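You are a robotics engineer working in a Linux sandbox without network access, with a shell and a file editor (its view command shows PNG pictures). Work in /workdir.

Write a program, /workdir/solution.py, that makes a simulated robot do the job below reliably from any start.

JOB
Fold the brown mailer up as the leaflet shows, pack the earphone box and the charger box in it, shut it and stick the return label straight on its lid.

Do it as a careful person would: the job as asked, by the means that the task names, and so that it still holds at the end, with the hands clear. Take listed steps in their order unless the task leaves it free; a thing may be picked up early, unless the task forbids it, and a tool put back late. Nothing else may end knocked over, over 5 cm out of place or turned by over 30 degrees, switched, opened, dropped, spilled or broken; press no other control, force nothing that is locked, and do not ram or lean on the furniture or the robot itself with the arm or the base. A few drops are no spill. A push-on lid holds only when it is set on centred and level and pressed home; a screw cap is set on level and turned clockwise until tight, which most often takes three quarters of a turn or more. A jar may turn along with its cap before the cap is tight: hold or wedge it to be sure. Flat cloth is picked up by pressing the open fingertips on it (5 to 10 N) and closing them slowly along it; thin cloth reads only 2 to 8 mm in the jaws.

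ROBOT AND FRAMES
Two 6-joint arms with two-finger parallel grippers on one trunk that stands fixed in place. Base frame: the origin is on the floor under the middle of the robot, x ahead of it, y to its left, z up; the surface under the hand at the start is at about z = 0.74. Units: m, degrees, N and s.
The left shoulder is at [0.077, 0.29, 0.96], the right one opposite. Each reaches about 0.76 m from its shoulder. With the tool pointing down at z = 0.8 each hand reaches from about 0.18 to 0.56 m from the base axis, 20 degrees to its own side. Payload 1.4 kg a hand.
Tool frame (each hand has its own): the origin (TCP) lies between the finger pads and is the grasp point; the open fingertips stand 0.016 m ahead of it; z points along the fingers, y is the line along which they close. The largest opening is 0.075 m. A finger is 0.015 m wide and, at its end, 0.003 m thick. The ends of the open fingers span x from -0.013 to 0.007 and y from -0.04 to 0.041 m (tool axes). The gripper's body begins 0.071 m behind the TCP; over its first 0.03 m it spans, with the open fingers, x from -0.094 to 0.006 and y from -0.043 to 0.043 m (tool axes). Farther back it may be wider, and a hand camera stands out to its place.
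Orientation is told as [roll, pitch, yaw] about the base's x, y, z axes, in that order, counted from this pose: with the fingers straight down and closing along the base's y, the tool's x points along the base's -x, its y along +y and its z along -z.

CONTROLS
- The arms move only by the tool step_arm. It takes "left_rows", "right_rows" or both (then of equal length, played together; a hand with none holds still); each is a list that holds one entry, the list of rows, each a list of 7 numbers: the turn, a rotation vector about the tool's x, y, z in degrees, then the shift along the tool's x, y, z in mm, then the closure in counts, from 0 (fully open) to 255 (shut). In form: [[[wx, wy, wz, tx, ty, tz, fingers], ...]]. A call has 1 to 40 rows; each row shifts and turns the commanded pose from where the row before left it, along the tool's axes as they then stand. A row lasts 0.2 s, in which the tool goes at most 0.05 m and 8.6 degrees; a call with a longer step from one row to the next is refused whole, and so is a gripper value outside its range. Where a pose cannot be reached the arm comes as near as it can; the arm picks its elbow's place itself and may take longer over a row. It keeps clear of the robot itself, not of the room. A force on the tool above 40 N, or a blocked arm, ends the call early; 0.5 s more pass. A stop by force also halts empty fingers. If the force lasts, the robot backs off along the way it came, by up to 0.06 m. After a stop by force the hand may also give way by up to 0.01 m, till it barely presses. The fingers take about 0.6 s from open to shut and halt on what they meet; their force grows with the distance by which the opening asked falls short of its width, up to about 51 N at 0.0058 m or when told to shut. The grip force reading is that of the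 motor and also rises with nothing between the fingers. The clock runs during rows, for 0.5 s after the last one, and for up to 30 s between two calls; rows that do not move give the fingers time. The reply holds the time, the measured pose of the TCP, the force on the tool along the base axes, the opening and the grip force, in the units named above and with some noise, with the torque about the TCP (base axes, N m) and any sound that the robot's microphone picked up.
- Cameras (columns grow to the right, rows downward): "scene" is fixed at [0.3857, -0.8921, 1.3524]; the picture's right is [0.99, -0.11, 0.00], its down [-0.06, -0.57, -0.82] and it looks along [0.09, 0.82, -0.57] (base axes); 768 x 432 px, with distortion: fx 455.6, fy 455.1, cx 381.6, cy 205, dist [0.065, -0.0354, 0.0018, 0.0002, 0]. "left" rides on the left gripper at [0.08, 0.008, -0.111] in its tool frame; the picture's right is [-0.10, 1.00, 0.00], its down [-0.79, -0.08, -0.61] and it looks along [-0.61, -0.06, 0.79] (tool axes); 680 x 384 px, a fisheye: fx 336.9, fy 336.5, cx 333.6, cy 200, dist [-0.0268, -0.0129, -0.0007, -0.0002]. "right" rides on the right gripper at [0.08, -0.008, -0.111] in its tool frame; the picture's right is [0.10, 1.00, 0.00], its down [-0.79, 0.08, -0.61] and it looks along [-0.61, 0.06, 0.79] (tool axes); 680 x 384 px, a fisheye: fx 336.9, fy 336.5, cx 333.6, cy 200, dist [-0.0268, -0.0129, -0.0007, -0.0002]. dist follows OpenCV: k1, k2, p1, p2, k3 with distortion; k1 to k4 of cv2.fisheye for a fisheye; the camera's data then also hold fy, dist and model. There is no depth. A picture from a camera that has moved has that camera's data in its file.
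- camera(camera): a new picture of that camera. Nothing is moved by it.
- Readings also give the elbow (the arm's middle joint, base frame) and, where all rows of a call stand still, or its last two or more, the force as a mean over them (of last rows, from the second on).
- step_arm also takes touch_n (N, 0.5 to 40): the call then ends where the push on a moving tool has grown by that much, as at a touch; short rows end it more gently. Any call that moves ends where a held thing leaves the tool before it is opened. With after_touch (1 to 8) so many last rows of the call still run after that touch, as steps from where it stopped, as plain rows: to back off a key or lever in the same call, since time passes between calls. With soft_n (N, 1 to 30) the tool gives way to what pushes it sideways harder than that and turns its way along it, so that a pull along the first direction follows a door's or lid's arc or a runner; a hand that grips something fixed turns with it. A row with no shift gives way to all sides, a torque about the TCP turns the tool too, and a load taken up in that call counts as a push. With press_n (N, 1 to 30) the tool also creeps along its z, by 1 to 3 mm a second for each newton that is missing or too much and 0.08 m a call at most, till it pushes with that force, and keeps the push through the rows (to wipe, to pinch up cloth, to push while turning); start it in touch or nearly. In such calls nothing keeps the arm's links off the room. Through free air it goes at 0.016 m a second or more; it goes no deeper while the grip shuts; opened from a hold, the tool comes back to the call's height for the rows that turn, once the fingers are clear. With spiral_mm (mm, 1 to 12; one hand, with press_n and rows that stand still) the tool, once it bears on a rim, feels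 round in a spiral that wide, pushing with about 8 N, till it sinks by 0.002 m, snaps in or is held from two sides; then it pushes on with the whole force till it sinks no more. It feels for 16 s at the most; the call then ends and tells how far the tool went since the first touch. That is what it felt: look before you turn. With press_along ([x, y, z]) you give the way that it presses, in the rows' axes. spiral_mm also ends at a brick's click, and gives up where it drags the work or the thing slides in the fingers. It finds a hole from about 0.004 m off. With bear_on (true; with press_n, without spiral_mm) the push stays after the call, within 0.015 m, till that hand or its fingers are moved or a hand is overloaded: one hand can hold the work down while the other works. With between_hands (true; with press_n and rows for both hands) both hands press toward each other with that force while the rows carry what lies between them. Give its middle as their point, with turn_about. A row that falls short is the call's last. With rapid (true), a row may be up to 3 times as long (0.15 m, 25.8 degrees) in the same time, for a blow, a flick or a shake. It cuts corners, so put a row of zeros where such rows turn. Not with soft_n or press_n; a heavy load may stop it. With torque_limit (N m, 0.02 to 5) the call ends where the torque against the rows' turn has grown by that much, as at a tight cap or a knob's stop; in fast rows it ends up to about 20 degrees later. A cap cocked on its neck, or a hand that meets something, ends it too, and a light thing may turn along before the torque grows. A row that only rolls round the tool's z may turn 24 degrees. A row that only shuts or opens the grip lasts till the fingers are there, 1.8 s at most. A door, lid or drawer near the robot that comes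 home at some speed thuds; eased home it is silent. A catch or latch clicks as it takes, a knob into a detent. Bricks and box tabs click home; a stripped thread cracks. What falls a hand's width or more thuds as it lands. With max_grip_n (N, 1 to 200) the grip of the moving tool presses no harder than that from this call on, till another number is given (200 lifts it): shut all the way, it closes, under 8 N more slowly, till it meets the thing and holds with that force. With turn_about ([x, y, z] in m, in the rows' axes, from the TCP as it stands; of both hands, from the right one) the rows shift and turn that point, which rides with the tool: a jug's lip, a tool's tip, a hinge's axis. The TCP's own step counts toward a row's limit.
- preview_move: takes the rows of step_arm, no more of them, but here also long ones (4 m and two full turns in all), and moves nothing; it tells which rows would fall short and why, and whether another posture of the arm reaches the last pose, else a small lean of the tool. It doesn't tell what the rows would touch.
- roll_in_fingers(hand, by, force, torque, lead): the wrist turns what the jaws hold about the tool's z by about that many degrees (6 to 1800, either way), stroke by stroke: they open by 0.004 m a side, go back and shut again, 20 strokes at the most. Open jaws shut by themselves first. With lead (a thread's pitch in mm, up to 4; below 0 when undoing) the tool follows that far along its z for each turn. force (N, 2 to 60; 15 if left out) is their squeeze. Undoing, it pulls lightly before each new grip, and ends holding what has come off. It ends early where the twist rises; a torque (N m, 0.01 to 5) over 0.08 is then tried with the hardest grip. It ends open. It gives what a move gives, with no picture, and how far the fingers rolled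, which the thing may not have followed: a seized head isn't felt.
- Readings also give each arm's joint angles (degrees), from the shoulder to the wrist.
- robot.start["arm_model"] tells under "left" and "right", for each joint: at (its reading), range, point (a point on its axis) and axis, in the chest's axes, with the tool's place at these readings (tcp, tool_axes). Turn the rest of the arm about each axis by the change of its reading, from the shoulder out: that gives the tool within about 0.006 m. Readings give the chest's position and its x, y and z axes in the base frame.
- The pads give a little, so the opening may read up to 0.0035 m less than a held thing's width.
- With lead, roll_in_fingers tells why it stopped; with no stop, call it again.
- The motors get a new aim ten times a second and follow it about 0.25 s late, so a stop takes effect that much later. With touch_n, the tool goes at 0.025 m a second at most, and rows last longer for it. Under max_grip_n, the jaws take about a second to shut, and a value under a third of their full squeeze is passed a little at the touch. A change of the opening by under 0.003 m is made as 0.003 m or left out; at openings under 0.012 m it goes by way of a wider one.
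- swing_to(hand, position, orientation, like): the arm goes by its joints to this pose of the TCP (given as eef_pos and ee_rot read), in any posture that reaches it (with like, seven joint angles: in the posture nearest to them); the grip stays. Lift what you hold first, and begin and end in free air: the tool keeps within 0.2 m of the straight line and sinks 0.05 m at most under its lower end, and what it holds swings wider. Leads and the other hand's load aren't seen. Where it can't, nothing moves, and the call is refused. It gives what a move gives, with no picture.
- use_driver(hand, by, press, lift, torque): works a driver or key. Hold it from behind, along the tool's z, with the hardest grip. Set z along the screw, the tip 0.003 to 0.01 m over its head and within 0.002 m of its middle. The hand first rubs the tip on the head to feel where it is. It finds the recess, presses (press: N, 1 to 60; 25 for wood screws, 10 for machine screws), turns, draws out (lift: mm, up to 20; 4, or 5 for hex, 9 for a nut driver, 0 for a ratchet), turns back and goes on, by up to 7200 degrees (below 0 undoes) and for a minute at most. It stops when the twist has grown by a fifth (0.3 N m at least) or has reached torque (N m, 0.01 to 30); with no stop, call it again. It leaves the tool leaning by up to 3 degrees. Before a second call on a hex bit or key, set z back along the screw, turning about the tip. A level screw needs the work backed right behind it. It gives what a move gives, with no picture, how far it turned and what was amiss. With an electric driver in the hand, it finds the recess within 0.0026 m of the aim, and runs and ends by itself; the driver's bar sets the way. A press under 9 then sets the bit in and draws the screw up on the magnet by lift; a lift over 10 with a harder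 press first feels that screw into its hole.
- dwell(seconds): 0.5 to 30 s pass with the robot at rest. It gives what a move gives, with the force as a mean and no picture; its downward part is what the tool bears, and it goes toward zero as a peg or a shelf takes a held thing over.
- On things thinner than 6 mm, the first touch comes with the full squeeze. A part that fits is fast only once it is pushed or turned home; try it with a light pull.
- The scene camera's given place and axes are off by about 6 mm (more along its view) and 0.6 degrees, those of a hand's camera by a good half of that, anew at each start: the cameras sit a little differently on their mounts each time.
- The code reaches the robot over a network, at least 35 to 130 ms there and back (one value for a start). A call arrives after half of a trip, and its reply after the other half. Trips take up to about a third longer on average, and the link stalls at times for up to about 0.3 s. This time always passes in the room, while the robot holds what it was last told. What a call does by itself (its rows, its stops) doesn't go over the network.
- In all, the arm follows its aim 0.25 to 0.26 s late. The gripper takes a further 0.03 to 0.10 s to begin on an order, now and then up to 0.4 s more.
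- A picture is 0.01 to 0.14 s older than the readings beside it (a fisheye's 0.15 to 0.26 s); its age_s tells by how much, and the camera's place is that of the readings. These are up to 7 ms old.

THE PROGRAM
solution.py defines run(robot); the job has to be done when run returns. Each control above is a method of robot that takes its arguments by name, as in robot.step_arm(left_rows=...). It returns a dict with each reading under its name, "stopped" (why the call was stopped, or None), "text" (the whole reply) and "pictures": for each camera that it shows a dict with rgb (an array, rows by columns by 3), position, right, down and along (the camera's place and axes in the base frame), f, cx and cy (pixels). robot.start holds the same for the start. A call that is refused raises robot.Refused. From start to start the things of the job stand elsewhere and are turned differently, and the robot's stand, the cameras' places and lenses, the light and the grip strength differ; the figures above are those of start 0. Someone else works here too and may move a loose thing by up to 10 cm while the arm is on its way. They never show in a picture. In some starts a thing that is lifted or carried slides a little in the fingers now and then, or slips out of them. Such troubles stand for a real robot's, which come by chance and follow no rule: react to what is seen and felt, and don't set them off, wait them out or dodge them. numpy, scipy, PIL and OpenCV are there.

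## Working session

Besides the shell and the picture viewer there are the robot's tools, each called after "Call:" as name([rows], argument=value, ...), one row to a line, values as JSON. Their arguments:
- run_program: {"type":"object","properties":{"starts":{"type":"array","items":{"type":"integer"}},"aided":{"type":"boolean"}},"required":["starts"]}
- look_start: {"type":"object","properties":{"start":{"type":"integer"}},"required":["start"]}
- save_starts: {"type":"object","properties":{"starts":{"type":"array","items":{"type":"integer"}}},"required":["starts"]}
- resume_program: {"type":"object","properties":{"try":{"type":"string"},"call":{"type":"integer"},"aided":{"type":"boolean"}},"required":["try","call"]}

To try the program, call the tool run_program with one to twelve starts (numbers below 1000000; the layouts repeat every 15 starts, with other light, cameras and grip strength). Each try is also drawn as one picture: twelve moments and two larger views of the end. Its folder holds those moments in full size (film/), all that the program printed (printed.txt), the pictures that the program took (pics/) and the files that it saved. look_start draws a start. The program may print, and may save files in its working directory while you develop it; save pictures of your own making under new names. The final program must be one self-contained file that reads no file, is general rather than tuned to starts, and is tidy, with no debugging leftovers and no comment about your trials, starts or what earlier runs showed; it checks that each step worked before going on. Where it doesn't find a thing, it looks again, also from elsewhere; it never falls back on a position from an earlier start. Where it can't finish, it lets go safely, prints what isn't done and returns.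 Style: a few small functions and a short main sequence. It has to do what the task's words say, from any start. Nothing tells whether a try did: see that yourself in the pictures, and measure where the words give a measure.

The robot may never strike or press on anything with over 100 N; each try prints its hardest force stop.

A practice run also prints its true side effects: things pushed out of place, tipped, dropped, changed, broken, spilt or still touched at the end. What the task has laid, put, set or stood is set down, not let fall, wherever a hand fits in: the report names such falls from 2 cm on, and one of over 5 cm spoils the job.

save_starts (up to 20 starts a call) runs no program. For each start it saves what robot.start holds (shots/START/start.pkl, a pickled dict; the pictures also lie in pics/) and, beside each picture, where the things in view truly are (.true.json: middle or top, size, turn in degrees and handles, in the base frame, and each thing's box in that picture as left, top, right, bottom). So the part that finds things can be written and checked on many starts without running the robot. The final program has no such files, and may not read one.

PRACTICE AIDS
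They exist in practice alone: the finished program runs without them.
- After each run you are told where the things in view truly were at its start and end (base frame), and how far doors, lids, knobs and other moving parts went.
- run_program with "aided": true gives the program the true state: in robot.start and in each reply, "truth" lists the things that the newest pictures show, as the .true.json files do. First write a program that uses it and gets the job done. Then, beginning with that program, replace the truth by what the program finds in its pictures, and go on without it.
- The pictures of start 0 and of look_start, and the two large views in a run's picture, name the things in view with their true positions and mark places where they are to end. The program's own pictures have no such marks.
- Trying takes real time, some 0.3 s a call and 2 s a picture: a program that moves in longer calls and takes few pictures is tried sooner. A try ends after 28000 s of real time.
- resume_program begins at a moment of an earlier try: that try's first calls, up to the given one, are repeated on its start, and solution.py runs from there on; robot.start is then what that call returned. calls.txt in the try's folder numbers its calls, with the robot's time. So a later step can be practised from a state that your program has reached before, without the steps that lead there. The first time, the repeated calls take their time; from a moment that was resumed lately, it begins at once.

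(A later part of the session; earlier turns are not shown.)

```bash
cd /workdir; cat old/sol056.py; echo ------; cat old/sol069.py; echo ------; cat runs/071_start8/solution.py; echo -----; cat solution.py; echo ----; cat clear.py; cat t4.py t7.py mont.py tt.py top.py
```

```text
import sys; sys.path.insert(0,'/workdir')
from dev import *
from ops import *
def run(robot):
    s=begin(robot); L,R=s.left,s.right; s.quiet=False
    fold_walls(s)
    fold_ears(s,R)
    hold(s,R,150,0,14,yaw=90,pitch=30); let_go(s,L); s.go(L,L.at(150,0,100,90,30))
    s.look(L,{'back':6,'front':6})
    fold_ears(s,L); s.save('ears')
    s.go(L,L.home()); let_go(s,R,100); take_front(s,R); s.go(R,on_front(R,s.angles['front'],down=4),on_front(R,93,down=6),on_front(R,93,down=6),on_front(R,90)); s.go(R,on_front(R,90),on_front(R,90),on_front(R,90,up=80),R.at(190,20,170,90,50),grip=counts(44)); s.ang('free',('right','scene'),use=True); s.save('front')
    take_lid(s,R); s.ang('lid',('right','scene'),use=True)
    s.save('lid'); raise_side(s,L,R,on_lid(R,84,down=8)); s.go(R,on_lid(R,92,down=8)); s.save('over'); latch_side(s,L); s.save('side1')
------
import sys; sys.path.insert(0,'/workdir')
from dev import *
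from ops import *
def run(robot):
    s=begin(robot); L,R=s.left,s.right; s.angles['back']=90; s.angles['front']=88
    s.go(R,astride(R,20,9)); s.go(R,astride(R,20,24),astride(R,110,24,10),R.at(230,-6,130,0,35,30),grip=counts(24),max_grip_n=200)
    s.look(R,{'lid':3},**WIDE)
    carry_box(s,L,pose(rz(-100),(.375,-.09,TABLE))); s.ang('carried')
    s.go(L,astride(L,32,24),astride(L,110,24,10),L.at(200,-6,130,0,35,30),grip=counts(24),max_grip_n=200)
    s.look(L,{'lid':3},**WIDE)
    s.go(L,L.at(200,20,160,60,45),fork(L,160,29,130),grip=counts(55)); s.look(L,{'lid':3})
    s.go(L,fork(L,140,29,116),fork(L,58,29,116)); s.go(L,*[fork(L,58,55,116,opening=3)]*4,grip=SHUT); s.tell(L,'holds')
    s.go(R,R.at(220,0,180,50,45),fork(R,160,20,200)); s.look(R,{'lid':3},**WIDE)
    fold_flap(s,R,L); s.ang('',('right','scene'))
    s.go(R,fork(R,160,40,170)); s.look(R,{'lid':3,'flap':10},**WIDE)
    fold_wing(s,R,L)
    s.go(L,fork(L,58,36,116,opening=40),fork(L,150,36,125,opening=40),grip=counts(40)); s.go(L,fork(L,160,40,170)); s.look(L,{'lid':3},**WIDE)
    fold_wing(s,L,R)
    free_wing(s,R); free_wing(s,L); s.ang('wings',('left','right','scene'),use=True); s.save('wings')
    s.go(L,L.at(200,0,160,90,45),grip=OPEN); assert s.look(L,{'lid':3,'flap':10},**WIDE)
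    s.go(R,R.at(150,20,200,90,50),R.at(100,20,230,90,40)); s.look(R,{'lid':3,'flap':10},**WIDE)
    s.go(R,R.at(30,50,240,90,20)); s.look(R,{'lid':3,'flap':5})
    shut_lid(s,R); s.call('dwell',seconds=3); s.ang('end',('left','right','scene'))
------
import sys; sys.path.insert(0,'/workdir')
from dev import *
from ops import *
def run(robot):
    s=begin(robot); L,R=s.left,s.right; s.angles['back']=90; s.angles['front']=88
    s.go(R,astride(R,20,9)); s.go(R,astride(R,20,24),astride(R,110,24,10),R.at(230,-6,130,0,35,30),grip=counts(24),max_grip_n=200)
    s.look(R,{'lid':3},**WIDE)
    carry_box(s,L,pose(rz(-102),(.39,-.06,TABLE))); s.ang('carried')
    s.go(L,astride(L,32,24),astride(L,110,24,10),L.at(200,-6,130,0,35,30),grip=counts(24),max_grip_n=200)
    s.look(L,{'lid':3},**WIDE); s.go(R,R.home())
    pack(s,L,pose(rz(-120),(.406,.283,TABLE)),46,-31)
    pack(s,L,pose(rz(-88),(.285,.273,TABLE)),50,31)
    s.save('packed')
    s.go(L,L.at(200,20,160,60,45),fork(L,160,29,130),grip=counts(55)); s.look(L,{'lid':3})
    s.go(L,fork(L,140,29,116),fork(L,58,29,116)); s.go(L,*[fork(L,58,55,116,opening=3)]*4,grip=SHUT); s.tell(L,'holds')
    s.go(R,R.at(220,0,180,50,45),fork(R,160,20,200)); s.look(R,{'lid':3},**WIDE)
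    fold_flap(s,R,L); s.ang('',('right','scene'))
    s.go(R,fork(R,160,40,170)); s.look(R,{'lid':3,'flap':10},**WIDE)
    fold_wing(s,R,L)
    s.go(L,fork(L,58,36,116,opening=40),fork(L,150,36,125,opening=40),grip=counts(40)); s.go(L,fork(L,160,40,170)); s.look(L,{'lid':3},**WIDE)
    fold_wing(s,L,R)
    free_wing(s,R); free_wing(s,L); s.ang('wings',('left','right','scene'),use=True); s.save('wings')
    s.go(L,L.at(200,0,160,90,45),grip=OPEN); assert s.look(L,{'lid':3,'flap':10},**WIDE)
    s.go(R,R.at(150,20,200,90,50),R.at(100,20,230,90,40)); s.look(R,{'lid':3,'flap':10},**WIDE)
    s.go(R,R.at(30,50,240,90,20)); s.look(R,{'lid':3,'flap':5})
    shut_lid(s,R); s.call('dwell',seconds=3); s.ang('end',('left','right','scene'),use=True); s.save('shut')
    s.go(L,L.home()); s.go(R,R.at(60,-40,170,0,20)); s.look(R,{},**WIDE)
    F=pose(rz(-59),(.547,.166,TABLE))
    def show(tag):
        T=s.ang(tag,('right',)); print(tag,s.calls,{k:v for k,v in T.get('return label',{}).items() if k!='box'}, R.tip(), R.box[:3,:3].T@R.force, R.opening)
    at=lambda x,y,z,p=55,box=F,**k: R.at(x,y,z,0,p,spin=90,box=box,**k)
    s.go(R,at(6,-90,140),at(6,-55,75),grip=counts(30)); s.view(R); show('near')
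    s.go(R,at(6,-29,75),at(6,-29,75),speed=8)
    s.go(R,*[at(6,-29,75)]*4,grip=SHUT,max_grip_n=15); show('shut')
    s.go(R,*[at(6,y,z) for y,z in ((-32,85),(-36,100),(-40,120),(-45,145),(-60,175))],speed=8); show('pull')
    B=R.box
    s.go(R,at(26,-18,175,box=B),at(26,-18,140,box=B),speed=15); s.view(R); show('low'); s.ang('',('scene','left'))
    s.go(R,*[at(26,y,70+z,box=B) for y,z in ((-18,60),(-20,45),(-24,30),(-28,15),(-28,8),(-28,8))],speed=8); show('lay')
    s.go(R,*[at(26,-28,78,box=B)]*2,grip=counts(10))
    s.go(R,at(26,-43,80,box=B),at(26,-63,84,box=B),speed=5)
    s.go(R,at(26,-63,130,box=B),R.at(26,2,130,90,20),grip=counts(50)); show('away'); s.ang('',('scene',))
    for op in (65,25):
        s.go(R,*[R.at(14,2,z,90,20,push=(0,0,-f)) for z,f in ((85,0),(75,0),(70,2),(70,8),(70,8),(70,0),(85,0))],grip=counts(op),speed=10,max_grip_n=200); show('press')
    s.go(R,R.home()); s.ang('',('scene',))
-----
import os; os.environ['OMP_NUM_THREADS']=os.environ['OPENBLAS_NUM_THREADS']='1'
import sys; sys.path.insert(0,'/workdir')
from dev import *
from ops import *
VIEWS=[(70,-20,170,0,20,10),(10,-10,110,-20,25,0),(130,20,110,0,10,-20),(150,0,110,0,0,35),(130,130,120,0,25,30),(110,60,110,90,0,0),(50,-30,110,90,20,25),(90,40,170,90,60,0),(120,0,130,45,10,0)]
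FAST=dict(speed=45,spin=8)
def probe(s):
    R=s.right
    for name,Rm in (('nat',DOWN),('yaw90',rz(90)@DOWN),('pitch25',ry(-25)@DOWN)):
        for y in (-.3,-.15,0):
            out=[]
            for z in (.68,.72,.76,.8,.85,.9):
                A=pose(Rm,(.36,y,z)); B=pose(Rm,(.12,y,z))
                t=s.call('preview_move',right_rows=[R.rows(inv(R.aim)@A,1)+R.rows(inv(A)@B,1)])['text']
                m=re.findall(r'row 2[^;]*?:([^;]*); short by ([\d.]+)',t); out.append('%.3f%s'%(.12+float(m[0][1]),'B' if 'body' in m[0][0] else 'j') if m else t[:150])
            log(name,y,out)
def run(robot):
    s=begin(robot); L,R=s.left,s.right; t0=time.process_time()
    first=s.developed('scene',robot.start['pictures']['scene'])
    s.move({L:[L.home()],R:[R.home()]},**FAST)
    if abs(robot.start['left_eef_pos'][1]-.1202)<.001: probe(s)
    second=s.picture('scene'); score,box=max(map(find_blank,(first,second)),key=lambda f:f[0]); s.place(box); log('blank',score,box[:2,3],heading(box),s.where())
    mid=apply(box,(0,.05,0)); F=pose(rz(-90),(np.clip(mid[0]-.05,.37,.42),np.clip(mid[1],-.22,-.08),TABLE))
    for h in (R,L):
        for v in VIEWS:
            w=h.at(*v,box=F)
            if h.room(w[0])<0: log('skip',v); continue
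            s.go(h,w,**FAST); log('sight',h.side,v,s.sight(h))
        if h is R: s.go(h,h.home(),**FAST)
    r=s.calibrate(); log('res',np.abs(r).max(0),s.box[:2,3]*1000,heading(s.box),s.where())
    for h in (L,R): log(np.degrees(h.offset),np.median(h.shifts,0)*1000,np.std(h.shifts,0)*1000)
    W=pose(rz(-90),(0,0,TABLE))
    for v in ((140,300,230,0,0),(140,400,200,0,15),(300,380,230,90,10)):
        s.go(L,L.at(*v,box=W),**FAST); s.view(L); log('around',s.calls)
    s.go(L,L.home(),**FAST)
    # one-hand slide test: turn by 30 degrees about the middle, twice
    for k in range(2):
        way=np.sign(wrap(-90-heading(s.box))); mid=apply(s.box,(0,.05,0)); tgt=pose(rz(30*way),mid+(0,-.02,0))@pose(p=-mid)@s.box
        G=pose(rz(-90-15*way-20),(min(mid[0],.45)-.01,mid[1]-.02,TABLE)); at=lambda z,f=0,box=G:R.at(0,0,z,push=(0,0,-f),box=box)
        s.go(R,at(110),at(40),grip=OPEN,**FAST); s.look(R,**WIDE)
        s.go(R,*[at(z,f) for z,f in ((20,0),(12,0),(7,0),(3,1),(3,4),(3,12))],speed=20); s.tell(R,'down')
        start=s.box; s.go(R,*[at(3,12,blend(start,tgt,t)@inv(start)@G) for t in np.linspace(0,1,9)],speed=15,spin=4); s.tell(R,'slid')
        F_,ax,pt=R.chain(R.q); J=np.vstack([np.cross(ax,F_[:3,3]-pt).T,ax.T]); qa=R.ik(R.aim,R.q,margin=-.1)[0]
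        log('aim-q',np.degrees(qa-R.q),'from force',np.degrees(-J.T@np.r_[R.force,R.torque]/STIFFNESS))
        s.place(tgt); log('target',tgt[:2,3]*1000,heading(tgt)); let_go(s,R,100); s.look(R,**WIDE)
    log('cpu',time.process_time()-t0)
----
# offline clearance model of the hand against the mailer (dev only)
from ikt import *
from scipy.spatial import cKDTree
def cloud(op):
    P=[]
    for z in np.arange(16,-67.1,-3):
        x0=np.interp(-z,[-16,10,31,45,50],[-6,-30,-50,-75,-100]); t=np.interp(-z,[-16,10,31,50],[3,8,16,24])
        for x in np.linspace(x0,6.5,int((6.5-x0)/4)+2):
            tt=t*np.interp(x,[x0,max(x0+1,-20)],[min(1,6/t) if z>-48 else 1,1])
            for s in (-1,1): P+=[(x,s*(op/2),z),(x,s*(op/2+tt/2),z),(x,s*(op/2+tt),z)]
    for x in np.arange(-94,7,5):
        for y in np.arange(-42,43,6): P+=[(x,y,-67),(x,y,-84)]
    for z in np.arange(-84,-200,-6):
        for a in np.arange(0,6.28,.2): P.append((-44+30*np.cos(a),30*np.sin(a),z))
    for x in range(-15,62,4): P+=[(x,y,z) for y in (-8,8) for z in(-107,-115)]
    for a in np.arange(0,6.28,.4): P+=[(72+15*np.cos(a),y,-111+15*np.sin(a)) for y in (-20,-7,7,20)]
    return np.array(P)*MM
def sdist(P,outline):
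    o=np.array(outline,float); a,b=o,np.roll(o,-1,0); d=b-a; q=P[:,None,:2]-a
    t=((q*d).sum(2)/((d*d).sum(1)+1e-9)).clip(0,1); e=np.linalg.norm(q-t[...,None]*d,axis=2).min(1)
    c=((a[:,1]>P[:,1:2])!=(b[:,1]>P[:,1:2]))&(P[:,:1]<a[:,0]+(P[:,1:2]-a[:,1])*d[:,0]/(d[:,1]+1e-9))
    e[c.sum(1)%2==1]=0
    return np.hypot(e,P[:,2]-1.5)-1.5
def clearance(h,w,angles,op=0,limit=8,skip=(),other=None):
    a=h.q
    for t in (.25,.5,.75,1): a,e=h.ik(blend(h.fk(h.q),w[0],t),a,h.offset,.04)
    F,ax,pt=h.chain(a); I=inv(F); c=apply(I,(0,0,0))*0+(-.044,0,-.186); d=unit(I[:3,:3]@ax[4]); d=d*np.sign(d@(I[:3,:3]@(F[:3,3]-pt[3]))); e1=unit(np.cross(d,(0,0,1)))
    motor=[c+d*l+.03*(np.cos(t)*e1+np.sin(t)*np.array([0,0,1])) for l in np.arange(-.07,.096,.008) for t in np.arange(0,6.28,.25)]
    C=np.r_[cloud(op),motor]; W=apply(inv(h.box)@w[0],C); out=[]
    for n,M in fold(angles).items():
        if n in skip: continue
        d=sdist(apply(inv(M),W)/MM,PANELS[n][3]); i=d.argmin()
        if d[i]<limit:
            j=np.where(d<max(d[i],0)+.5)[0]; j=j[C[j,2].argmin()]
            out.append('%s %.0f@z%.0f[t%.0f,%.0f]'%(n.replace('right ','R').replace('left ','L'),d[i],W[j,2]/MM,C[j,0]/MM,C[j,2]/MM))
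    far=C[:,2]<-.03
    if W[far,2].min()<.012: out.append('TABLE %.0f'%(W[far,2].min()/MM))
    if other is not None:
        d=cKDTree(apply(other[0][0],cloud(other[1]))).query(apply(w[0],C))[0].min()/MM
        if d<40: out.append('HAND %.0f'%d)
    return ('q%s '%np.degrees(a).round().astype(int))+('SHORT %.0f '%(e*1000) if e>3e-4 else '')+'; '.join(out)
def fresh(xc=.385,yc=-.13,yaw=-90):
    class Rb: start=pickle.load(open('shots/8/start.pkl','rb'))
    s=Job(Rb); s.place(pose(rz(yaw),(xc,yc,TABLE))); return s,s.left,s.right
def pushed(h,ws,name,A,a=0,op=0,n=2,skip=(),**kw):
    """plays waypoints; the named panel gives way"""
    out=[]; C=cloud(op)
    for k,(w0,w1) in enumerate(zip(ws,ws[1:])):
        for j,t in enumerate(np.linspace(0,1,8*n+1)[1:]):
            M=blend(w0[0],w1[0],t); W=apply(inv(h.box)@M,C)
            while a<185:
                P=apply(inv(fold({**A,name:a})[name]),W)/MM; d=sdist(P,PANELS[name][3])
                if d.min()>=0: break
                c=P[d<=0].mean(0); a+=1; out=c
            if j%8==7: print('%.1f'%(k+t),h.tip(0,M),'a=%d'%a,np.abs(out[:2]) if len(out) else '',clearance(h,(M,),{**A,name:a},op,skip=[name,*skip],**kw))
import pickle,json,glob
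from model import *
np.set_printoptions(precision=3,suppress=True,linewidth=200)
def load(i):
    st=pickle.load(open(f'shots/{i}/start.pkl','rb')); T={}
    for f in glob.glob(f'shots/{i}/pics/*.true.json'): T.update({t['name']:t for t in json.load(open(f))['things']})
    return st,T
IDS=list(range(15))+list(range(105,125))
if __name__=='__main__':
  rng=np.random.default_rng(0)
  for i in IDS:
    st,T=load(i); m=T['brown mailer']; M=pose(rz(m['yaw']),m['centre']); out=[]
    for c in ('scene','left','right'):
        p=st['pictures'][c]; C=camera_pose(p); im=cv2.GaussianBlur(p['rgb'].astype(np.float32),(0,0),1.5)
        def col(P):
            v=sample(im,project(p,C,P)[:,None])[:,0]; v=v[np.isfinite(v[:,0])&(v.sum(1)>25)]
            return v
        card=col(apply(M,rng.uniform([-.07,-.08,0],[.07,.2,0],(300,3))))
        tab=col(rng.uniform([.36,-.38,.74],[.62,.15,.74],(900,3))); tab=tab[(tab[:,0]-tab[:,2])/tab.sum(1)<.04]
        if len(card)<20 or len(tab)<20: out.append(' '*30); continue
        a,b=np.median(card,0),np.percentile(tab,70,axis=0); n=a/b
        out.append('%4.0f %6.3f %5.3f|%5.3f %4.2f  '%(b.mean(),(b[0]-b[2])/b.sum(),(a[0]-a[2])/a.sum(),(n[0]-n[2])/n.sum(),n.mean()))
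    print('%3d'%i,*out)
from dev import *
fmt(); ims=[]
for d in sorted(glob.glob('runs/073*')):
    row=[]
    for n in [int(l.split()[1]) for l in open(d+'/log.txt') if l.startswith('around')]:
        p=shot(d+'/shot_%04d.pkl'%n); row.append(cv2.resize((np.nan_to_num(p['rgb'][...,::-1])*150).clip(0,255).astype(np.uint8),None,fx=.72,fy=.72,interpolation=cv2.INTER_AREA))
        out=[]
        for name,tn in (('earphone box',)*2,('charger box',)*2,('label','return label')):
            sc,F=find(p,name); t=p['truth'].get(tn)
            out.append('%.2f '%sc+('%s %.0f'%((F[:2,3]-t['centre'][:2])*1000,wrap(heading(F)-t['yaw']-90*(name!='label'),180)) if t else 'unseen'))
        print(d[-4:],n,' | '.join(out))
    ims.append(np.hstack(row))
cv2.imwrite('pics/a.png',np.vstack(ims))
import sys,cv2,numpy as np,glob
# usage: mont.py run cols scale [patterns...]
run=sorted(glob.glob('/workdir/runs/'+sys.argv[1]+'*'))[-1]; cols=int(sys.argv[2]); sc=float(sys.argv[3]); ims=[]
for pat in sys.argv[4:]:
    crop=None
    if ':' in pat: pat,c=pat.split(':'); crop=list(map(int,c.split(',')))
    sl=slice(None)
    if '@' in pat: pat,c=pat.split('@'); sl=slice(*[int(x) if x else None for x in c.split('~')])
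    for f in sorted(glob.glob(run+'/'+('' if '/' in pat else 'pics/')+pat+'.png'))[sl]:
        im=cv2.imread(f)
        if crop: im=im[crop[1]:crop[3],crop[0]:crop[2]]
        im=cv2.resize((255*(im/255.)**.7).astype(np.uint8),None,fx=sc,fy=sc,interpolation=cv2.INTER_CUBIC if sc>1 else cv2.INTER_AREA)
        cv2.putText(im,f.split('/')[-1][:-4],(3,14),0,.5,(0,255,255),1); ims.append(im)
H=max(i.shape[0] for i in ims); W=max(i.shape[1] for i in ims)
ims=[np.pad(i,((0,H-i.shape[0]),(0,W-i.shape[1]),(0,0))) for i in ims]
while len(ims)%cols: ims.append(np.zeros_like(ims[0]))
cv2.imwrite('/workdir/pics/a.png',np.vstack([np.hstack(ims[i:i+cols]) for i in range(0,len(ims),cols)]))
from model import *
import glob,time,json
def load(f):
    d=json.load(open(f[:-4]+'.json')); d['rgb']=cv2.imread(f)[...,::-1].copy(); return d
def draw(p,C,A,scale=1):
    im=(255*(p['raw'][...,::-1]/255.)**.7).astype(np.uint8); im=cv2.resize(im,None,fx=scale,fy=scale)
    for z in (CARD/2,):
        for q in project(p,C,carry(A,OWNER,RIM+[0,0,z])): cv2.circle(im,tuple(np.rint((q+.5)*scale).clip(-1e4,1e4).astype(int).tolist()),0,(255,255,0),-1)
    if hasattr(track,'info'):
        o,px,n,f,r=track.info
        for q,ff,rr in zip(px,f,r): cv2.circle(im,tuple(np.rint((q+.5)*scale).astype(int).tolist()),1,(0,255,0) if ff and abs(rr)<1 else (0,0,255),-1)
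    return im
if __name__=='__main__':
    fs=sorted(glob.glob('runs/015*/pics/*right.png')); print(fs); print(open(fs[0][:-4]+'.json').read())
    ims=[]
    for f,a in ((fs[-1],77),(fs[3],30)):
        p=load(f); box=pose(rz(-83),[.382,-.038,TABLE]); t=time.time()
        C,A,n=track(p,inv(box)@camera_pose(p),{'right inner':a-10},{'right inner':20},reaches=(40,30,20,12,8,5,4,4)); print(A,n,time.time()-t)
        ims.append(draw(p,C,A,1))
    cv2.imwrite('pics/a.png',np.hstack(ims))
import pickle,json,glob,sys
from model import *
ims=[]
for i in range(15):
    st=pickle.load(open(f'shots/{i}/start.pkl','rb')); p=st['pictures']['scene']
    S=300; xs=np.arange(1.0,0.0,-1/S); ys=np.arange(.6,-.7,-1/S)
    G=np.stack(np.broadcast_arrays(xs[:,None],ys[None],TABLE),-1)
    uv=project(p,camera_pose(p),G.reshape(-1,3)).reshape(*G.shape[:2],2)
    im=np.nan_to_num(sample(p['rgb'].astype(np.float32),uv)); im=(255*(im/255)**.7).astype(np.uint8)[...,::-1].copy()
    px=lambda q:(int((.6-q[1])*S),int((1-q[0])*S))
    for x in np.arange(.2,.9,.2): cv2.line(im,px((x,.6)),px((x,-.7)),(0,200,200),1)
    for y in (-.3,0,.3): cv2.line(im,px((0,y)),px((1,y)),(0,200,200),1)
    T={}
    for f in glob.glob(f'shots/{i}/pics/*.true.json'): T.update({t['name']:t for t in json.load(open(f))['things']})
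    m=T['brown mailer']; M=pose(rz(m['yaw']),m['centre'])
    [cv2.circle(im,px(q),0,(0,0,255),-1) for q in apply(M,RIM)]
    for n,sz,off,col in (('earphone box',(.088,.05),0,(255,255,0)),('charger box',(.08,.046),0,(0,128,255)),('return label',(.12,.118),.04,(255,0,255))):
        if n in T:
            t=T[n]; M=pose(rz(t['yaw']),t['centre']); c=np.array([[1,1,0],[1,-1,0],[-1,-1,0],[-1,1,0]])*[sz[0]/2,sz[1]/2,0]+[0,off,0]
            cv2.polylines(im,[np.array([px(q) for q in apply(M,c)])],True,col,1)
    cv2.putText(im,str(i),(3,20),0,.7,(0,255,0),2); ims.append(im)
ims.append(ims[0]*0)
cv2.imwrite('pics/a.png',np.vstack([np.hstack(ims[i:i+4]) for i in range(0,16,4)]))
```

```bash
cd /workdir; for r in 060 061 062 063 064; do ls -d runs/${r}_*; cat runs/${r}_start8/solution.py | tail -n +4; echo; done; ls runs | tail -20; du -sh runs state; df -h /workdir | tail -1
```

```text
runs/060_start8
def run(robot):
    s=begin(robot); L,R=s.left,s.right; h=L
    s.go(h,*[astride(h,z,36) for z in (30,24,20,20)],grip=counts(36),max_grip_n=200); s.tell(h,'low',18); s.ang('',('left',))
    for op in (28,20,14,8):
        s.go(h,*[astride(h,20,op,down=-1)]*2,grip=counts(op)); s.tell(h,'op',h.opening*500); s.ang('',('left',))
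    s.go(h,*[astride(h,20,8,down=-1)]*2,grip=SHUT); s.tell(h,'shut',h.opening*500); s.ang('',('left',))
    s.go(h,*[astride(h,20,16)]*2,grip=counts(22)); s.tell(h,'open',h.opening*500); s.ang('',('left',))
    s.go(h,*[astride(h,20,8,down=-1)]*3,grip=SHUT); s.tell(h,'shut',h.opening*500); s.ang('',('left',))
    s.go(h,*[astride(h,20,16)]*2,grip=counts(30)); s.tell(h,'open',h.opening*500); s.ang('',('left','scene'))

runs/061_start8
def run(robot):
    s=begin(robot); L,R=s.left,s.right; h=L
    s.go(h,astride(h,90,30),h.at(110,-6,110,45,15),h.at(97,-6,100,90,2),grip=counts(50))
    s.look(h,{'left top':3,'left inner':3})
    s.go(h,h.at(96,-6,80,90,2),h.at(96,-6,73,90,2),h.at(96,-6,71,90,2))
    for f in (3,8,14,20,28):
        s.go(h,*[h.at(96,-6,70,90,2,push=(0,0,-f))]*2); s.tell(h,'press'); s.ang('',('left','scene'))
    print(s.reply['text'])
    s.go(h,h.at(96,-6,70,90,2),h.at(96,-6,100,90,2)); s.ang('',('left','scene'))

runs/062_start8
def run(robot):
    s=begin(robot); L,R=s.left,s.right; h=L
    s.go(h,*[astride(h,22,9)]*4,max_grip_n=9); s.tell(h,'light',4.5); print(s.reply['left_grasp_force'])
    for f in (6,12,18,24):
        s.go(h,*[astride(h,20,9,down=f)]*2); s.tell(h,'press',4.5); s.ang('',('left',))
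    s.go(h,astride(h,20,9)); s.go(h,*[astride(h,22,16)]*2,astride(h,80,16),grip=counts(24)); s.ang('',('left','scene'))

runs/063_start8
def run(robot):
    s=begin(robot); L,R=s.left,s.right; h=L
    s.angles.update({'left ' + name: a for name, a in (('outer', 90), ('top', 81), ('inner', 99), ('front ear', 90), ('back ear', 90))})
    s.go(L,astride(L,20,9)); s.go(L,astride(L,20,16),astride(L,32,16),grip=counts(20),max_grip_n=200); s.go(L,*[astride(L,32,9)]*3,grip=SHUT)
    s.go(R,on_lid(R,86)); s.go(R,on_lid(R,86),on_lid(R,86,75,upright=True),grip=counts(40)); s.go(R,R.at(220,0,130,45,35,20)); s.ang('free',('right','scene'),use=True)
    s.go(R,R.at(230,-6,110,0,35,40)); s.look(R,{'back':3},**WIDE)
    raise_side(s,R,L,astride(L,32,9,down=8)); s.save('over2'); latch_side(s,R); s.save('side2'); s.ang('',('left','right','scene'))

runs/064_start8
def run(robot):
    s=begin(robot); L,R=s.left,s.right; h=L; R.take_up()
    s.angles.update({'left ' + name: a for name, a in (('outer', 90), ('top', 81), ('inner', 99), ('front ear', 90), ('back ear', 90))})
    s.go(L,astride(L,20,9)); s.go(L,astride(L,20,16),astride(L,32,16),grip=counts(20),max_grip_n=200); s.go(L,*[astride(L,32,9)]*3,grip=SHUT)
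    s.go(R,on_lid(R,86)); s.go(R,on_lid(R,86),on_lid(R,86,75,upright=True),grip=counts(40)); s.go(R,R.at(220,0,130,45,35,20)); s.ang('free',('right','scene'),use=True)
    s.go(R,R.at(230,-6,110,0,35,40)); s.look(R,{'back':3},**WIDE)
    raise_side(s,R,L,astride(L,32,9,down=8)); s.save('over2'); latch_side(s,R); s.save('side2'); s.ang('',('left','right','scene'))

058_start8
059_start8
060_start8
061_start8
062_start8
063_start8
064_start8
065_start8
066_start8
067_start8
068_start8
069_start8
070_start8
071_start8
073_start0
073_start110
073_start111
073_start112
073_start114
073_start116
913M	runs
3.9M	state
/dev/vda        252G  2.5G   79G   3% /
```

View /workdir/start0/pics/000_scene.png

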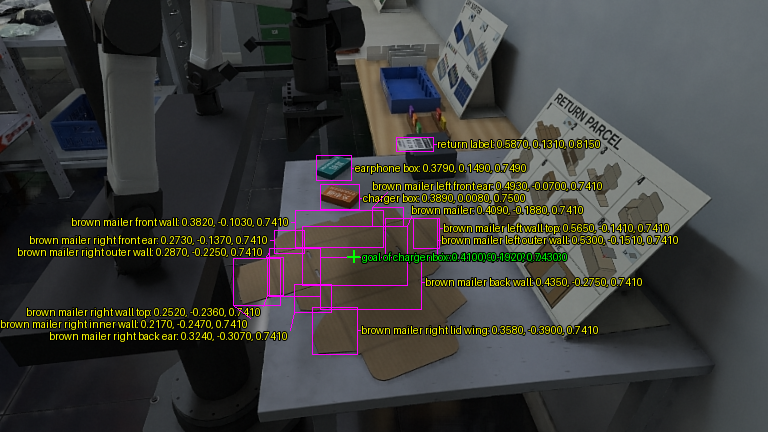

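```bash
cd /workdir; ls runs/071_start8 | head -20; cat runs/071_start8/printed.txt | tail -75 | cut -c1-260
```

```text
calls.txt
film
film.png
look_341.jpg
look_346.jpg
look_355.jpg
look_370.jpg
look_379.jpg
look_384.jpg
look_404.jpg
look_426.jpg
look_455.jpg
look_458.jpg
look_461.jpg
look_498.jpg
pics
printed.txt
solution.py
  insist 412 [ 89.   41.8 116. ] err [-3.2  0.4  3.5] F [ 2.1  3.1 -0.7] holder [0.4 2.8 0.3]
  insist 413 [ 78.1  42.5 115.9] err [-0.4  5.9  2.9] F [ 1.5 -0.2 -0.6] holder [0.7 4.9 0.7]
  insist 414 [ 67.6  46.  115.9] err [1.2 6.6 0.8] F [ 1.4 -2.   0.2] holder [0.9 4.8 0.8]
  insist 415 [ 60.2  50.7 115.9] err [1.3 6.5 1. ] F [ 1.6 -3.2  0.3] holder [0.9 4.7 0.8]
  insist 416 [ 60.1  50.8 116. ] err [-0.4  5.7  1. ] F [ 1.6 -1.  -0.1] holder [0.8 4.1 0.6]
  ANG wing 418 ([0.392, -0.07, 0.743], -102.0, 1) lid=2 Rwing=131
flat     420 r tip [ 59.9  56.8 114.5] goal [ 57.  56. 116.] F [ 0.7 -2.4  1. ] op 5.4
  ANG flat 422 ([0.387, -0.069, 0.742], -103.0, 0) Rwing=172
look 426 left True 279 0.86 moved [ 5.  -6.1  1.3] box [392.8 -65.2] -104.4 lid -2(1)
  IK SHORT 427 1.2 [('left', array([ 13.9,  66. ,  44.2,  74.1,  19.9, -91.9]))]
  insist 428 [128.1  87.4 116.1] err [-1.7  1.1  2.6] F [0.9 5.9 0.9] holder [-0. -0.  0.]
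  insist 429 [127.3  80.1 116.1] err [-3.3 -2.7  2.5] F [2.8 6.  2.1] holder [-1.4 -2.8  0.1]
  insist 430 [123.9  69.6 116.2] err [-1.2  2.   3.1] F [2.9 5.9 1.6] holder [-0.4 -2.9 -0.1]
  insist 431 [117.8  59.4 116.1] err [2.5 5.1 3.2] F [3.1 2.5 2.3] holder [-0.5 -3.  -0.2]
  insist 432 [109.6  51.1 116.1] err [4.  5.1 3.5] F [5.3 5.3 5.4] holder [-0.4 -2.5 -0.1]
  insist 433 [ 99.8  45.1 116.1] err [0.7 0.8 0. ] F [3.6 3.4 2.2] holder [-0.5 -2.5 -0.2]
  insist 434 [ 89.   41.9 116. ] err [-2.4 -3.2 -2.2] F [2.1 2.9 0.4] holder [-1.2  1.3 -0.3]
  insist 435 [ 78.   42.5 115.9] err [-3.  -4.5 -6.5] F [ 1.5  0.3 -0.1] holder [ 0.3  3.1 -0.5]
  insist 436 [ 67.6  46.  115.9] err [-0.6 -1.  -3.5] F [ 0.7 -3.7  0.2] holder [ 0.5  3.3 -0.5]
  insist 437 [ 60.1  50.6 115.9] err [0.7 5.2 3.3] F [ 1.4 -1.4 -0.9] holder [ 0.5  3.4 -0.4]
  insist 438 [ 60.1  50.8 116. ] err [0.  5.1 2.8] F [ 0.2 -4.3  0.5] holder [-0.4  2.5 -0.5]
  ANG wing 440 ([0.393, -0.069, 0.742], -105.0, 0) Lwing=129
flat     442 l tip [ 59.6  56.2 115.4] goal [ 57.  56. 116.] F [-0.4 -3.1  0.3] op 5.4
  ANG flat 444 ([0.388, -0.068, 0.742], -105.0, 0) Lwing=172
  ANG wings 451 ([0.393, -0.077, 0.741], -106.0, 0) front=90 Lwing=99 Rwing=103
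CHECKPOINT wings call 452 t 507.6
look 455 left True 201 0.75 moved [ 10.  -11.4  -1.2] box [397.7 -76.7] -105.1 lid 3(2) flap 64(67)
look 458 right True 115 0.60 moved [4.1 2.2 1.8] box [398.1 -72.6] -106.5 lid 2(2) flap 63(67)
look 461 right True 153 0.83 moved [ 1.4 -0.9 -0.9] box [398.5 -72.2] -105.5 lid 2(2) flap 66(67)
tip over 463 r tip [  7.    1.3 165.4] goal [  8.   -2.2 169.1] F [-1.1  2.3  3.8] op 62.6
  ANG  464  flap=99 lid=14
tip over 465 r tip [  8.1 -19.6 148.1] goal [  8.  -23.2 151.5] F [-0.6  2.2  2.5] op 62.6
  ANG  466  flap=108 lid=12
corner   467 r tip [  8.2 -17.  143.3] goal [  8.  -27.  141.8] F [0.3 2.8 4.9] op 49.0
  ANG  468 ([0.389, -0.076, 0.741], -106.0, 0) flap=115 lid=16
corner   469 r tip [  8.3 -19.4 139.1] goal [  8.  -25.1 134.3] F [1.  0.3 7. ] op 43.5
  ANG  470 ([0.39, -0.077, 0.741], -106.0, 0) lid=24
  NOTE 471 524.9 ['stopped in row 3 (right hand): the held thing left the tool; the commanded pose is now the measured one']
corner   472 r tip [  9.3 -25.1 129.2] goal [  8.  -23.2 126.6] F [ 0.8 -2.4  6.6] op 38.4
  ANG  473 ([0.392, -0.077, 0.741], -106.0, 0) lid=35
corner   474 r tip [  9.5 -35.4 113.3] goal [  8.  -32.  111.9] F [-0.8  0.1  5.6] op 38.1
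  ANG  475  lid=46
corner   476 r tip [  9.9 -42.1  95.2] goal [  8.  -38.2  95.9] F [-1.6  0.4  3. ] op 38.1
  ANG  477 ([0.393, -0.077, 0.741], -106.0, 0) lid=58
corner   478 r tip [  8.7 -44.3  83.7] goal [  8.  -40.6  85.8] F [ 0.  -1.1  4.7] op 38.1
  ANG  479 ([0.394, -0.077, 0.741], -106.0, 0) flap=112 lid=65
corner   480 r tip [  8.4 -46.2  70.8] goal [  8.  -41.9  75.6] F [ 0.1 -0.7  3.1] op 38.1
  ANG  481  flap=111 lid=74
open     482 r tip [  9.7 -15.7  83.1] goal [  7.9 -12.   90.1] F [-1.5  0.5  2.8] op 60.2
  ANG  483 ([0.391, -0.079, 0.741], -106.0, 0) flap=97 lid=81
  ANG free 485 ([0.39, -0.079, 0.741], -106.0, 0) lid=83
home     486 r tip [ 13.5 -10.2  70.5] goal [ 8. -5. 70.] F [ 1.7 -3.6 17.9] op 74.8
  ANG home 488  flap=88 lid=92
  ANG end 493  
CHECKPOINT shut call 494 t 544.2
look 498 right True 186 0.98 moved [-5.  -3.6 -1. ] box [401.5 -77.8] -105.0 
  ANG near 502 (None, None, None) 
near 502 {'name': 'return label', 'centre': [0.547, 0.166, 0.815], 'size': [0.06, 0.085, 0.0], 'yaw': -59.0, 'tilt': 0, 'foot_top_z': [0.814, 0.816]} [-226.8   43.6   75.4] [ 1.9 -1.   0.3] 0.0303
  ANG shut 505  
shut 505 {'name': 'return label', 'centre': [0.549, 0.167, 0.823], 'size': [0.06, 0.085, 0.0], 'yaw': -59.0, 'tilt': 0, 'foot_top_z': [0.815, 0.831]} [-249.7   64.6   90.2] [ 3.4 -0.7  3.1] 0.0003
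  ANG pull 507 ([0.39, -0.079, 0.741], -106.0, 0) 
pull 507 {'name': 'return label', 'centre': [0.515, 0.147, 0.886], 'size': [0.06, 0.085, 0.0], 'yaw': -58.0, 'tilt': 40, 'foot_top_z': [0.859, 0.913]} [-224.9   41.1  173.3] [-3.2  1.3  0. ] 0.0003
  ANG low 511  
low 511 {'name': 'return label', 'centre': [0.395, -0.103, 0.851], 'size': [0.06, 0.085, 0.0], 'yaw': -104.0, 'tilt': 41, 'foot_top_z': [0.824, 0.879]} [ 27.5 -18.7 138.4] [-0.6  0.   0.7] 0.0003
  ANG  513  
  ANG lay 515 ([0.391, -0.079, 0.741], -106.0, 0) 
lay 515 {'name': 'return label', 'centre': [0.397, -0.106, 0.815], 'size': [0.06, 0.085, 0.0], 'yaw': -105.0, 'tilt': 3, 'foot_top_z': [0.808, 0.823]} [ 27.  -26.2  83.7] [ 0.6 -0.4  1.9] 0.0003
  ANG away 519 (None, None, None) 
away 519 {'name': 'return label', 'centre': [0.348, -0.09, 0.826], 'size': [0.06, 0.085, 0.0], 'yaw': -116.0, 'tilt': 32, 'foot_top_z': [0.809, 0.844]} [ 26.3   1.3 128.6] [ 1.1 -1.3 -0.3] 0.0503
  ANG  520  
  ANG press 522  
press 522 {'name': 'return label', 'centre': [0.343, -0.087, 0.808], 'size': [0.06, 0.085, 0.0], 'yaw': -116.0, 'tilt': 2, 'foot_top_z': [0.806, 0.811]} [15.6  1.6 82.8] [-0.   0.4 -0.8] 0.0653
  ANG press 524  
press 524 {'name': 'return label', 'centre': [0.343, -0.087, 0.808], 'size': [0.06, 0.085, 0.0], 'yaw': -116.0, 'tilt': 2, 'foot_top_z': [0.806, 0.81]} [15.6  1.9 83.4] [ 0.5 -1.  -0.6] 0.0252
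  ANG  526  
```

```bash
cd /workdir; cat runs/056_start8/printed.txt | grep -v "^ear \|^edge\|IK SHORT" | cut -c1-175 | head -90
```

```text
resume /workdir/state/96.7_0.3560_-0.3187.pkl [96.7  0.4 -0.3]
look 93 left True 304 0.85 moved [-1.1 -0.3 -0. ] box [ 368.6 -191.2] -90.2 
look 97 right True 148 0.42 moved [-0.4  0.6  1.2] box [ 368.4 -191.3] -90.1 
look 100 right True 165 0.52 moved [ 0.2 -0.4 -0.3] box [ 368.1 -191.3] -90.1 
  ANG top 106 ([0.359, -0.194, 0.742], -91.0, 0) back=49 Rback ear=6
pry 0.0598
  ANG set 110  back=16 Rback ear=0
look 113 right True 114 0.51 moved [ 4.4 -0.6 -2. ] box [ 368.1 -190.6] -90.3 
look 116 right True 103 0.52 moved [ 1.3 -0.2  0. ] box [ 368.1 -189.7] -90.4 
  ANG top 122 ([0.358, -0.194, 0.741], -91.0, 0) front=50
pry 0.0632
  ANG set 126 ([0.358, -0.194, 0.742], -91.0, 0) front=20
bite     127 r tip [ -21.2 -117.1   10.7] goal [ -20.  -119.5   10.4] F [ 0.4 -3.9  1.2] op 75.1
sunk 13 0.0 [-3.6 -1.  12.1]
  ANG  129 ([0.363, -0.195, 0.741], -90.0, 0) front=141 Lfront ear=-7 Rfront ear=-7
sunk 16 1.1865898184683226 [-3.1 -0.9 15.9]
  ANG  131  front=144 Lfront ear=-13 Rfront ear=-13
sunk 19 2.0390688079208106 [-3.5 -1.9 19. ]
  ANG  133  front=146 Lfront ear=-20 Rfront ear=-20
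sunk 22 2.6932010326994873 [-2.9 -0.9 20.3]
  ANG  135  front=148 Lfront ear=-26 Rfront ear=-26
sunk 25 3.6765467159041396 [-2.4 -1.8 24.2]
  ANG  137  front=150 Lfront ear=-31 Rfront ear=-31
sunk 28 4.446345003375299 [-2.5 -1.  26.7]
  ANG  139  front=152 Lfront ear=-39 Rfront ear=-39
sunk 31 6.683383076438804 [-1.9 -1.8 26.8]
  ANG  141  front=156 Lfront ear=-52 Rfront ear=-52
over     141 r tip [-20.3  -2.7  21.4] goal [-20.   -6.4  28.8] F [ 1.8 -1.9 26.8] op 75.1
held     141 l tip [211.3  -8.   -6.4] goal [203.6  -0.1   3. ] F [ 0.5 -1.7 25.3] op 74.1
  ANG  144  Lfront ear=-56 Rfront ear=-56
look 148 right False 19 0.16 moved [ 0.2  1.1 -7.9] box [ 368.1 -189.7] -90.4 back 16(16)
bite     149 r tip [102.9 247.4  48.3] goal [ 90.  219.7  27.5] F [2.2 6.7 2. ] op 0.0
sunk 13 0.0 [ 3.3 -0.6  3.7]
  ANG  151 ([0.348, -0.195, 0.741], -94.0, 0) back=134 front=80 Lfront ear=-32
sunk 16 7.961522592236239 [ 5.9 -2.2  3.7]
  ANG  153  back=131
over     153 r tip [64.6 32.8 10.1] goal [45.   8.7 32.6] F [2.2 5.9 3.7] op 0.0
held     153 l tip [211.9 -10.1  -6. ] goal [203.6  -0.1   3. ] F [ 1.5 -0.3 26.4] op 74.5
  ANG  156  
look 160 right True 166 0.41 moved [-4.7 22.5  2.3] box [ 355.1 -190.2] -92.9 back 70(131?) lid 1(2?) front 81(80?) right front ear -33(-31)
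  ANG  163 ([0.348, -0.195, 0.742], -94.0, 0) Rfront ear=-31
CHECKPOINT walls call 164 t 202.5
  ANG  167 ([0.349, -0.195, 0.742], -93.0, 0) back=51 Rback ear=143
  ANG  169  Rback ear=73
  ANG  172  Rfront ear=172
  ANG  174  Rfront ear=89
look 177 right True 117 0.32 moved [ 1.  -1.8  0. ] box [ 355.3 -189.9] -92.7 back 65(51?) front 81(80) right back ear 85(73) right front ear 84(89)
  ANG  178  
look 181 right True 127 0.37 moved [ 0.9 -0.2 -0.3] box [ 355.4 -189.5] -92.7 
look 186 left True 94 0.33 moved [ 3.7 -1.3  0.3] box [ 355.6 -190.6] -92.8 back 66(51?) front 81(80?)
  ANG  189 ([0.349, -0.195, 0.742], -94.0, 0) back=45 Lback ear=142
  ANG  191  Lback ear=73
  ANG  194 ([0.35, -0.195, 0.742], -94.0, 0) back=50 front=84 Lfront ear=164
  ANG  196 ([0.35, -0.195, 0.741], -94.0, 0) Lfront ear=84
look 199 left False 78 0.27 moved [-0.7 -0.1  0.3] box [ 355.6 -190.6] -92.8 back 66(50?) front 81(84?) left back ear 85(73) left front ear 85(84)
  ANG  200  
CHECKPOINT ears call 201 t 266.4
look 206 right True 77 0.42 moved [-2.9 -1.1 -1. ] box [ 355.7 -191.1] -92.8 back 54(50) front 85(84)
pinch    208 r tip [ 50.  -59.9  34.7] goal [ 50.  -59.6  35.9] F [-0.2 -0.   0.9] op 2.0
  ANG free 212 ([0.345, -0.195, 0.741], -94.0, 0) back=52 front=90
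CHECKPOINT front call 213 t 284.9
look 216 right True 206 0.68 moved [4.6 7.5 1.1] box [ 354.8 -189.8] -93.1 back 52(52) front 88(90)
pinch    218 r tip [ 74.   70.8 136.5] goal [ 77.   70.4 134.9] F [1.1 2.7 0.8] op 2.0
  ANG lid 220 ([0.329, -0.183, 0.742], -93.0, 0) back=71 lid=12
CHECKPOINT lid call 221 t 292.4
look 224 left True 125 0.59 moved [-8.9 15.7 -0.3] box [ 351.8 -186.8] -92.4 
  ANG tilt 227 ([0.341, -0.193, 0.773], -95.0, 14) back=62 lid=9
hook     228 l tip [214.1  -4.1  15.4] goal [214.   -6.   15.8] F [-0.4  0.   1.5] op 0.0
landed   229 l tip [214.7  -4.9  14. ] goal [214.   -6.   15.8] F [ 2.  -1.4  1. ] op 0.0
  ANG  230 ([0.341, -0.193, 0.743], -94.0, 1) back=66 Linner=4 Louter=5 Ltop=4 lid=23
half     231 l tip [162.7  -0.8  97.5] goal [169.7  -6.4  86.4] F [ 2.2  0.2 -0.8] op 0.0
         231 r tip [ 86.5  85.6 132.6] goal [ 80.7  72.7 134.8] F [4.  1.2 7.8] op 2.0
  ANG  232 ([0.341, -0.193, 0.742], -94.0, 0) Linner=9 Louter=41 Ltop=12
up       233 l tip [ 77.8  -7.8 117.1] goal [ 80.9  -6.1 114.9] F [ 2.6 -0.6  1.1] op 63.2
  ANG  234  Lback ear=89 Lfront ear=89 Linner=6 Louter=88 Ltop=9
span     235 l tip [92.6 -8.9 54.8] goal [95.1 -6.1 54.8] F [ 2.8 -0.9  2.1] op 63.2
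  ANG  236  Lback ear=93 Linner=12 Louter=90 Ltop=41
CHECKPOINT over call 238 t 308.5
astride  239 l tip [92.8 -8.7 53.4] goal [95. -6. 55.] F [ 3.6 -1.2  2.2] op 63.2
  ANG  240  Lback ear=98 Linner=16 Ltop=59 lid=26
astride  241 l tip [88.4 -6.9 54.8] goal [95. -6. 54.] F [ 3.7 -0.6  1.5] op 63.2
  ANG  242 ([0.341, -0.192, 0.741], -94.0, 0) Lback ear=100 Linner=26 Ltop=64
astride  243 l tip [86.  -6.4 53.2] goal [95. -6. 50.] F [ 3.  -0.8  2.4] op 58.5
  ANG  244  Lback ear=98 Linner=49 Ltop=57
astride  245 l tip [85.9 -5.2 48.9] goal [95. -6. 42.] F [ 3.1 -0.   4.1] op 50.7
  ANG  246  back=71 Lback ear=96 Linner=67 Ltop=52
astride  247 l tip [87.1 -3.2 46.3] goal [95. -6. 36.] F [-1.  -0.1  5.2] op 39.8
  ANG  248  Linner=84 Ltop=46
astride  249 l tip [86.  -3.2 45.9] goal [95. -6. 30.] F [ 2.4 -1.7  8.3] op 28.9
  ANG  250  Lback ear=92 Linner=104 Ltop=36
```

```bash
cd /workdir; tail -n +4 runs/057_start8/solution.py | cut -c1-330; cat runs/057_start8/printed.txt | grep -v "^ear \|^edge\|IK SHORT" | cut -c1-175 | head -64;  tail -n +4 runs/058_start8/solution.py | cut -c1-330; tail -n +4 runs/059_start8/solution.py | cut -c1-330; head -3 runs/058_start8/printed.txt runs/059_start8/printed.txt
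```

```text
def run(robot):
    s=begin(robot); L,R=s.left,s.right
    s.ang('x',('scene','left','right')); s.tell(R); s.tell(L)
    s.call('dwell',seconds=2); s.tell(R)
resume /workdir/state/182.4_0.3529_-0.2981.pkl [182.4   0.4  -0.3]
  ANG x 152 ([0.352, -0.195, 0.742], -93.0, 0) back=14 front=80 Lfront ear=-32
         152 r tip [102.7 247.2  48.3] goal [ 90.  219.7  27.5] F [2.3 5.8 1.5] op 0.0
         152 l tip [211.4  -9.4  -5.8] goal [203.6  -0.1   3. ] F [ 1.7  0.4 27. ] op 74.5
         153 r tip [ 98.6 209.1  31.4] goal [ 90.  219.7  27.5] F [-0.1 -4.4  0.5] op 0.0
def run(robot):
    s=begin(robot); L,R=s.left,s.right; s.quiet=False
    s.angles.update({'front':80,'right front ear': -32, 'left front ear': -32}); fold_back(s)
    fold_ears(s,R)
    hold(s,R,150,0,14,yaw=90,pitch=30); let_go(s,L); s.go(L,L.at(150,0,100,90,30))
    s.look(L,{'back':6,'front':6})
    fold_ears(s,L); s.save('ears')
    s.go(L,L.home()); let_go(s,R,100); take_front(s,R); s.go(R,on_front(R,s.angles['front'],down=4),on_front(R,93,down=6),on_front(R,93,down=6),on_front(R,90)); s.go(R,on_front(R,90),on_front(R,90),on_front(R,90,up=80),R.at(190,20,170,90,50),grip=counts(44)); s.ang('free',('right','scene'),use=True); s.save('front')
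    take_lid(s,R); s.ang('lid',('right','scene'),use=True)
    s.save('lid'); raise_side(s,L,R,on_lid(R,84,down=8)); s.go(R,on_lid(R,92,down=8)); s.save('over'); latch_side(s,L); s.save('side1')
def run(robot):
    s=begin(robot); L,R=s.left,s.right; h=L
    s.go(h,*[astride(h,z,36) for z in (30,24,20,20)],grip=counts(36),max_grip_n=200); s.tell(h,'low',18); s.ang('',('left',))
    for op in (28,20,14,8):
        s.go(h,*[astride(h,20,op,down=-1)]*2,grip=counts(op)); s.tell(h,'op',h.opening*500); s.ang('',('left',))
    s.go(h,*[astride(h,20,8,down=-1)]*2,grip=SHUT); s.tell(h,'shut',h.opening*500); s.ang('',('left',))
    s.go(h,*[astride(h,20,16)]*2,grip=counts(22)); s.tell(h,'open',h.opening*500); s.ang('',('left',))
    s.go(h,*[astride(h,20,8,down=-1)]*3,grip=SHUT); s.tell(h,'shut',h.opening*500); s.ang('',('left',))
    s.go(h,*[astride(h,20,16)]*2,grip=counts(30)); s.tell(h,'open',h.opening*500); s.ang('',('left','scene'))
==> runs/058_start8/printed.txt <==
resume /workdir/state/173.0_0.3542_-0.1748.pkl [173.    0.4  -0.2]
look 148 right True 103 0.70 moved [-3.8 -3.9  0.8] box [ 370.4 -193.3] -89.5 back 15(16?)
look 151 right True 69 0.67 moved [ 3.6 -0.9 -0.1] box [ 370.6 -192.7] -89.0 back 15(16)

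==> runs/059_start8/printed.txt <==
resume /workdir/state/323.7_0.3505_-0.2804.pkl [323.7   0.4  -0.3]
low      263 l tip [90.9 -3.4 23.6] goal [95. -6. 20.] F [0.3 0.1 0.9] op 35.7
  ANG  264  Linner=66 Ltop=90
```

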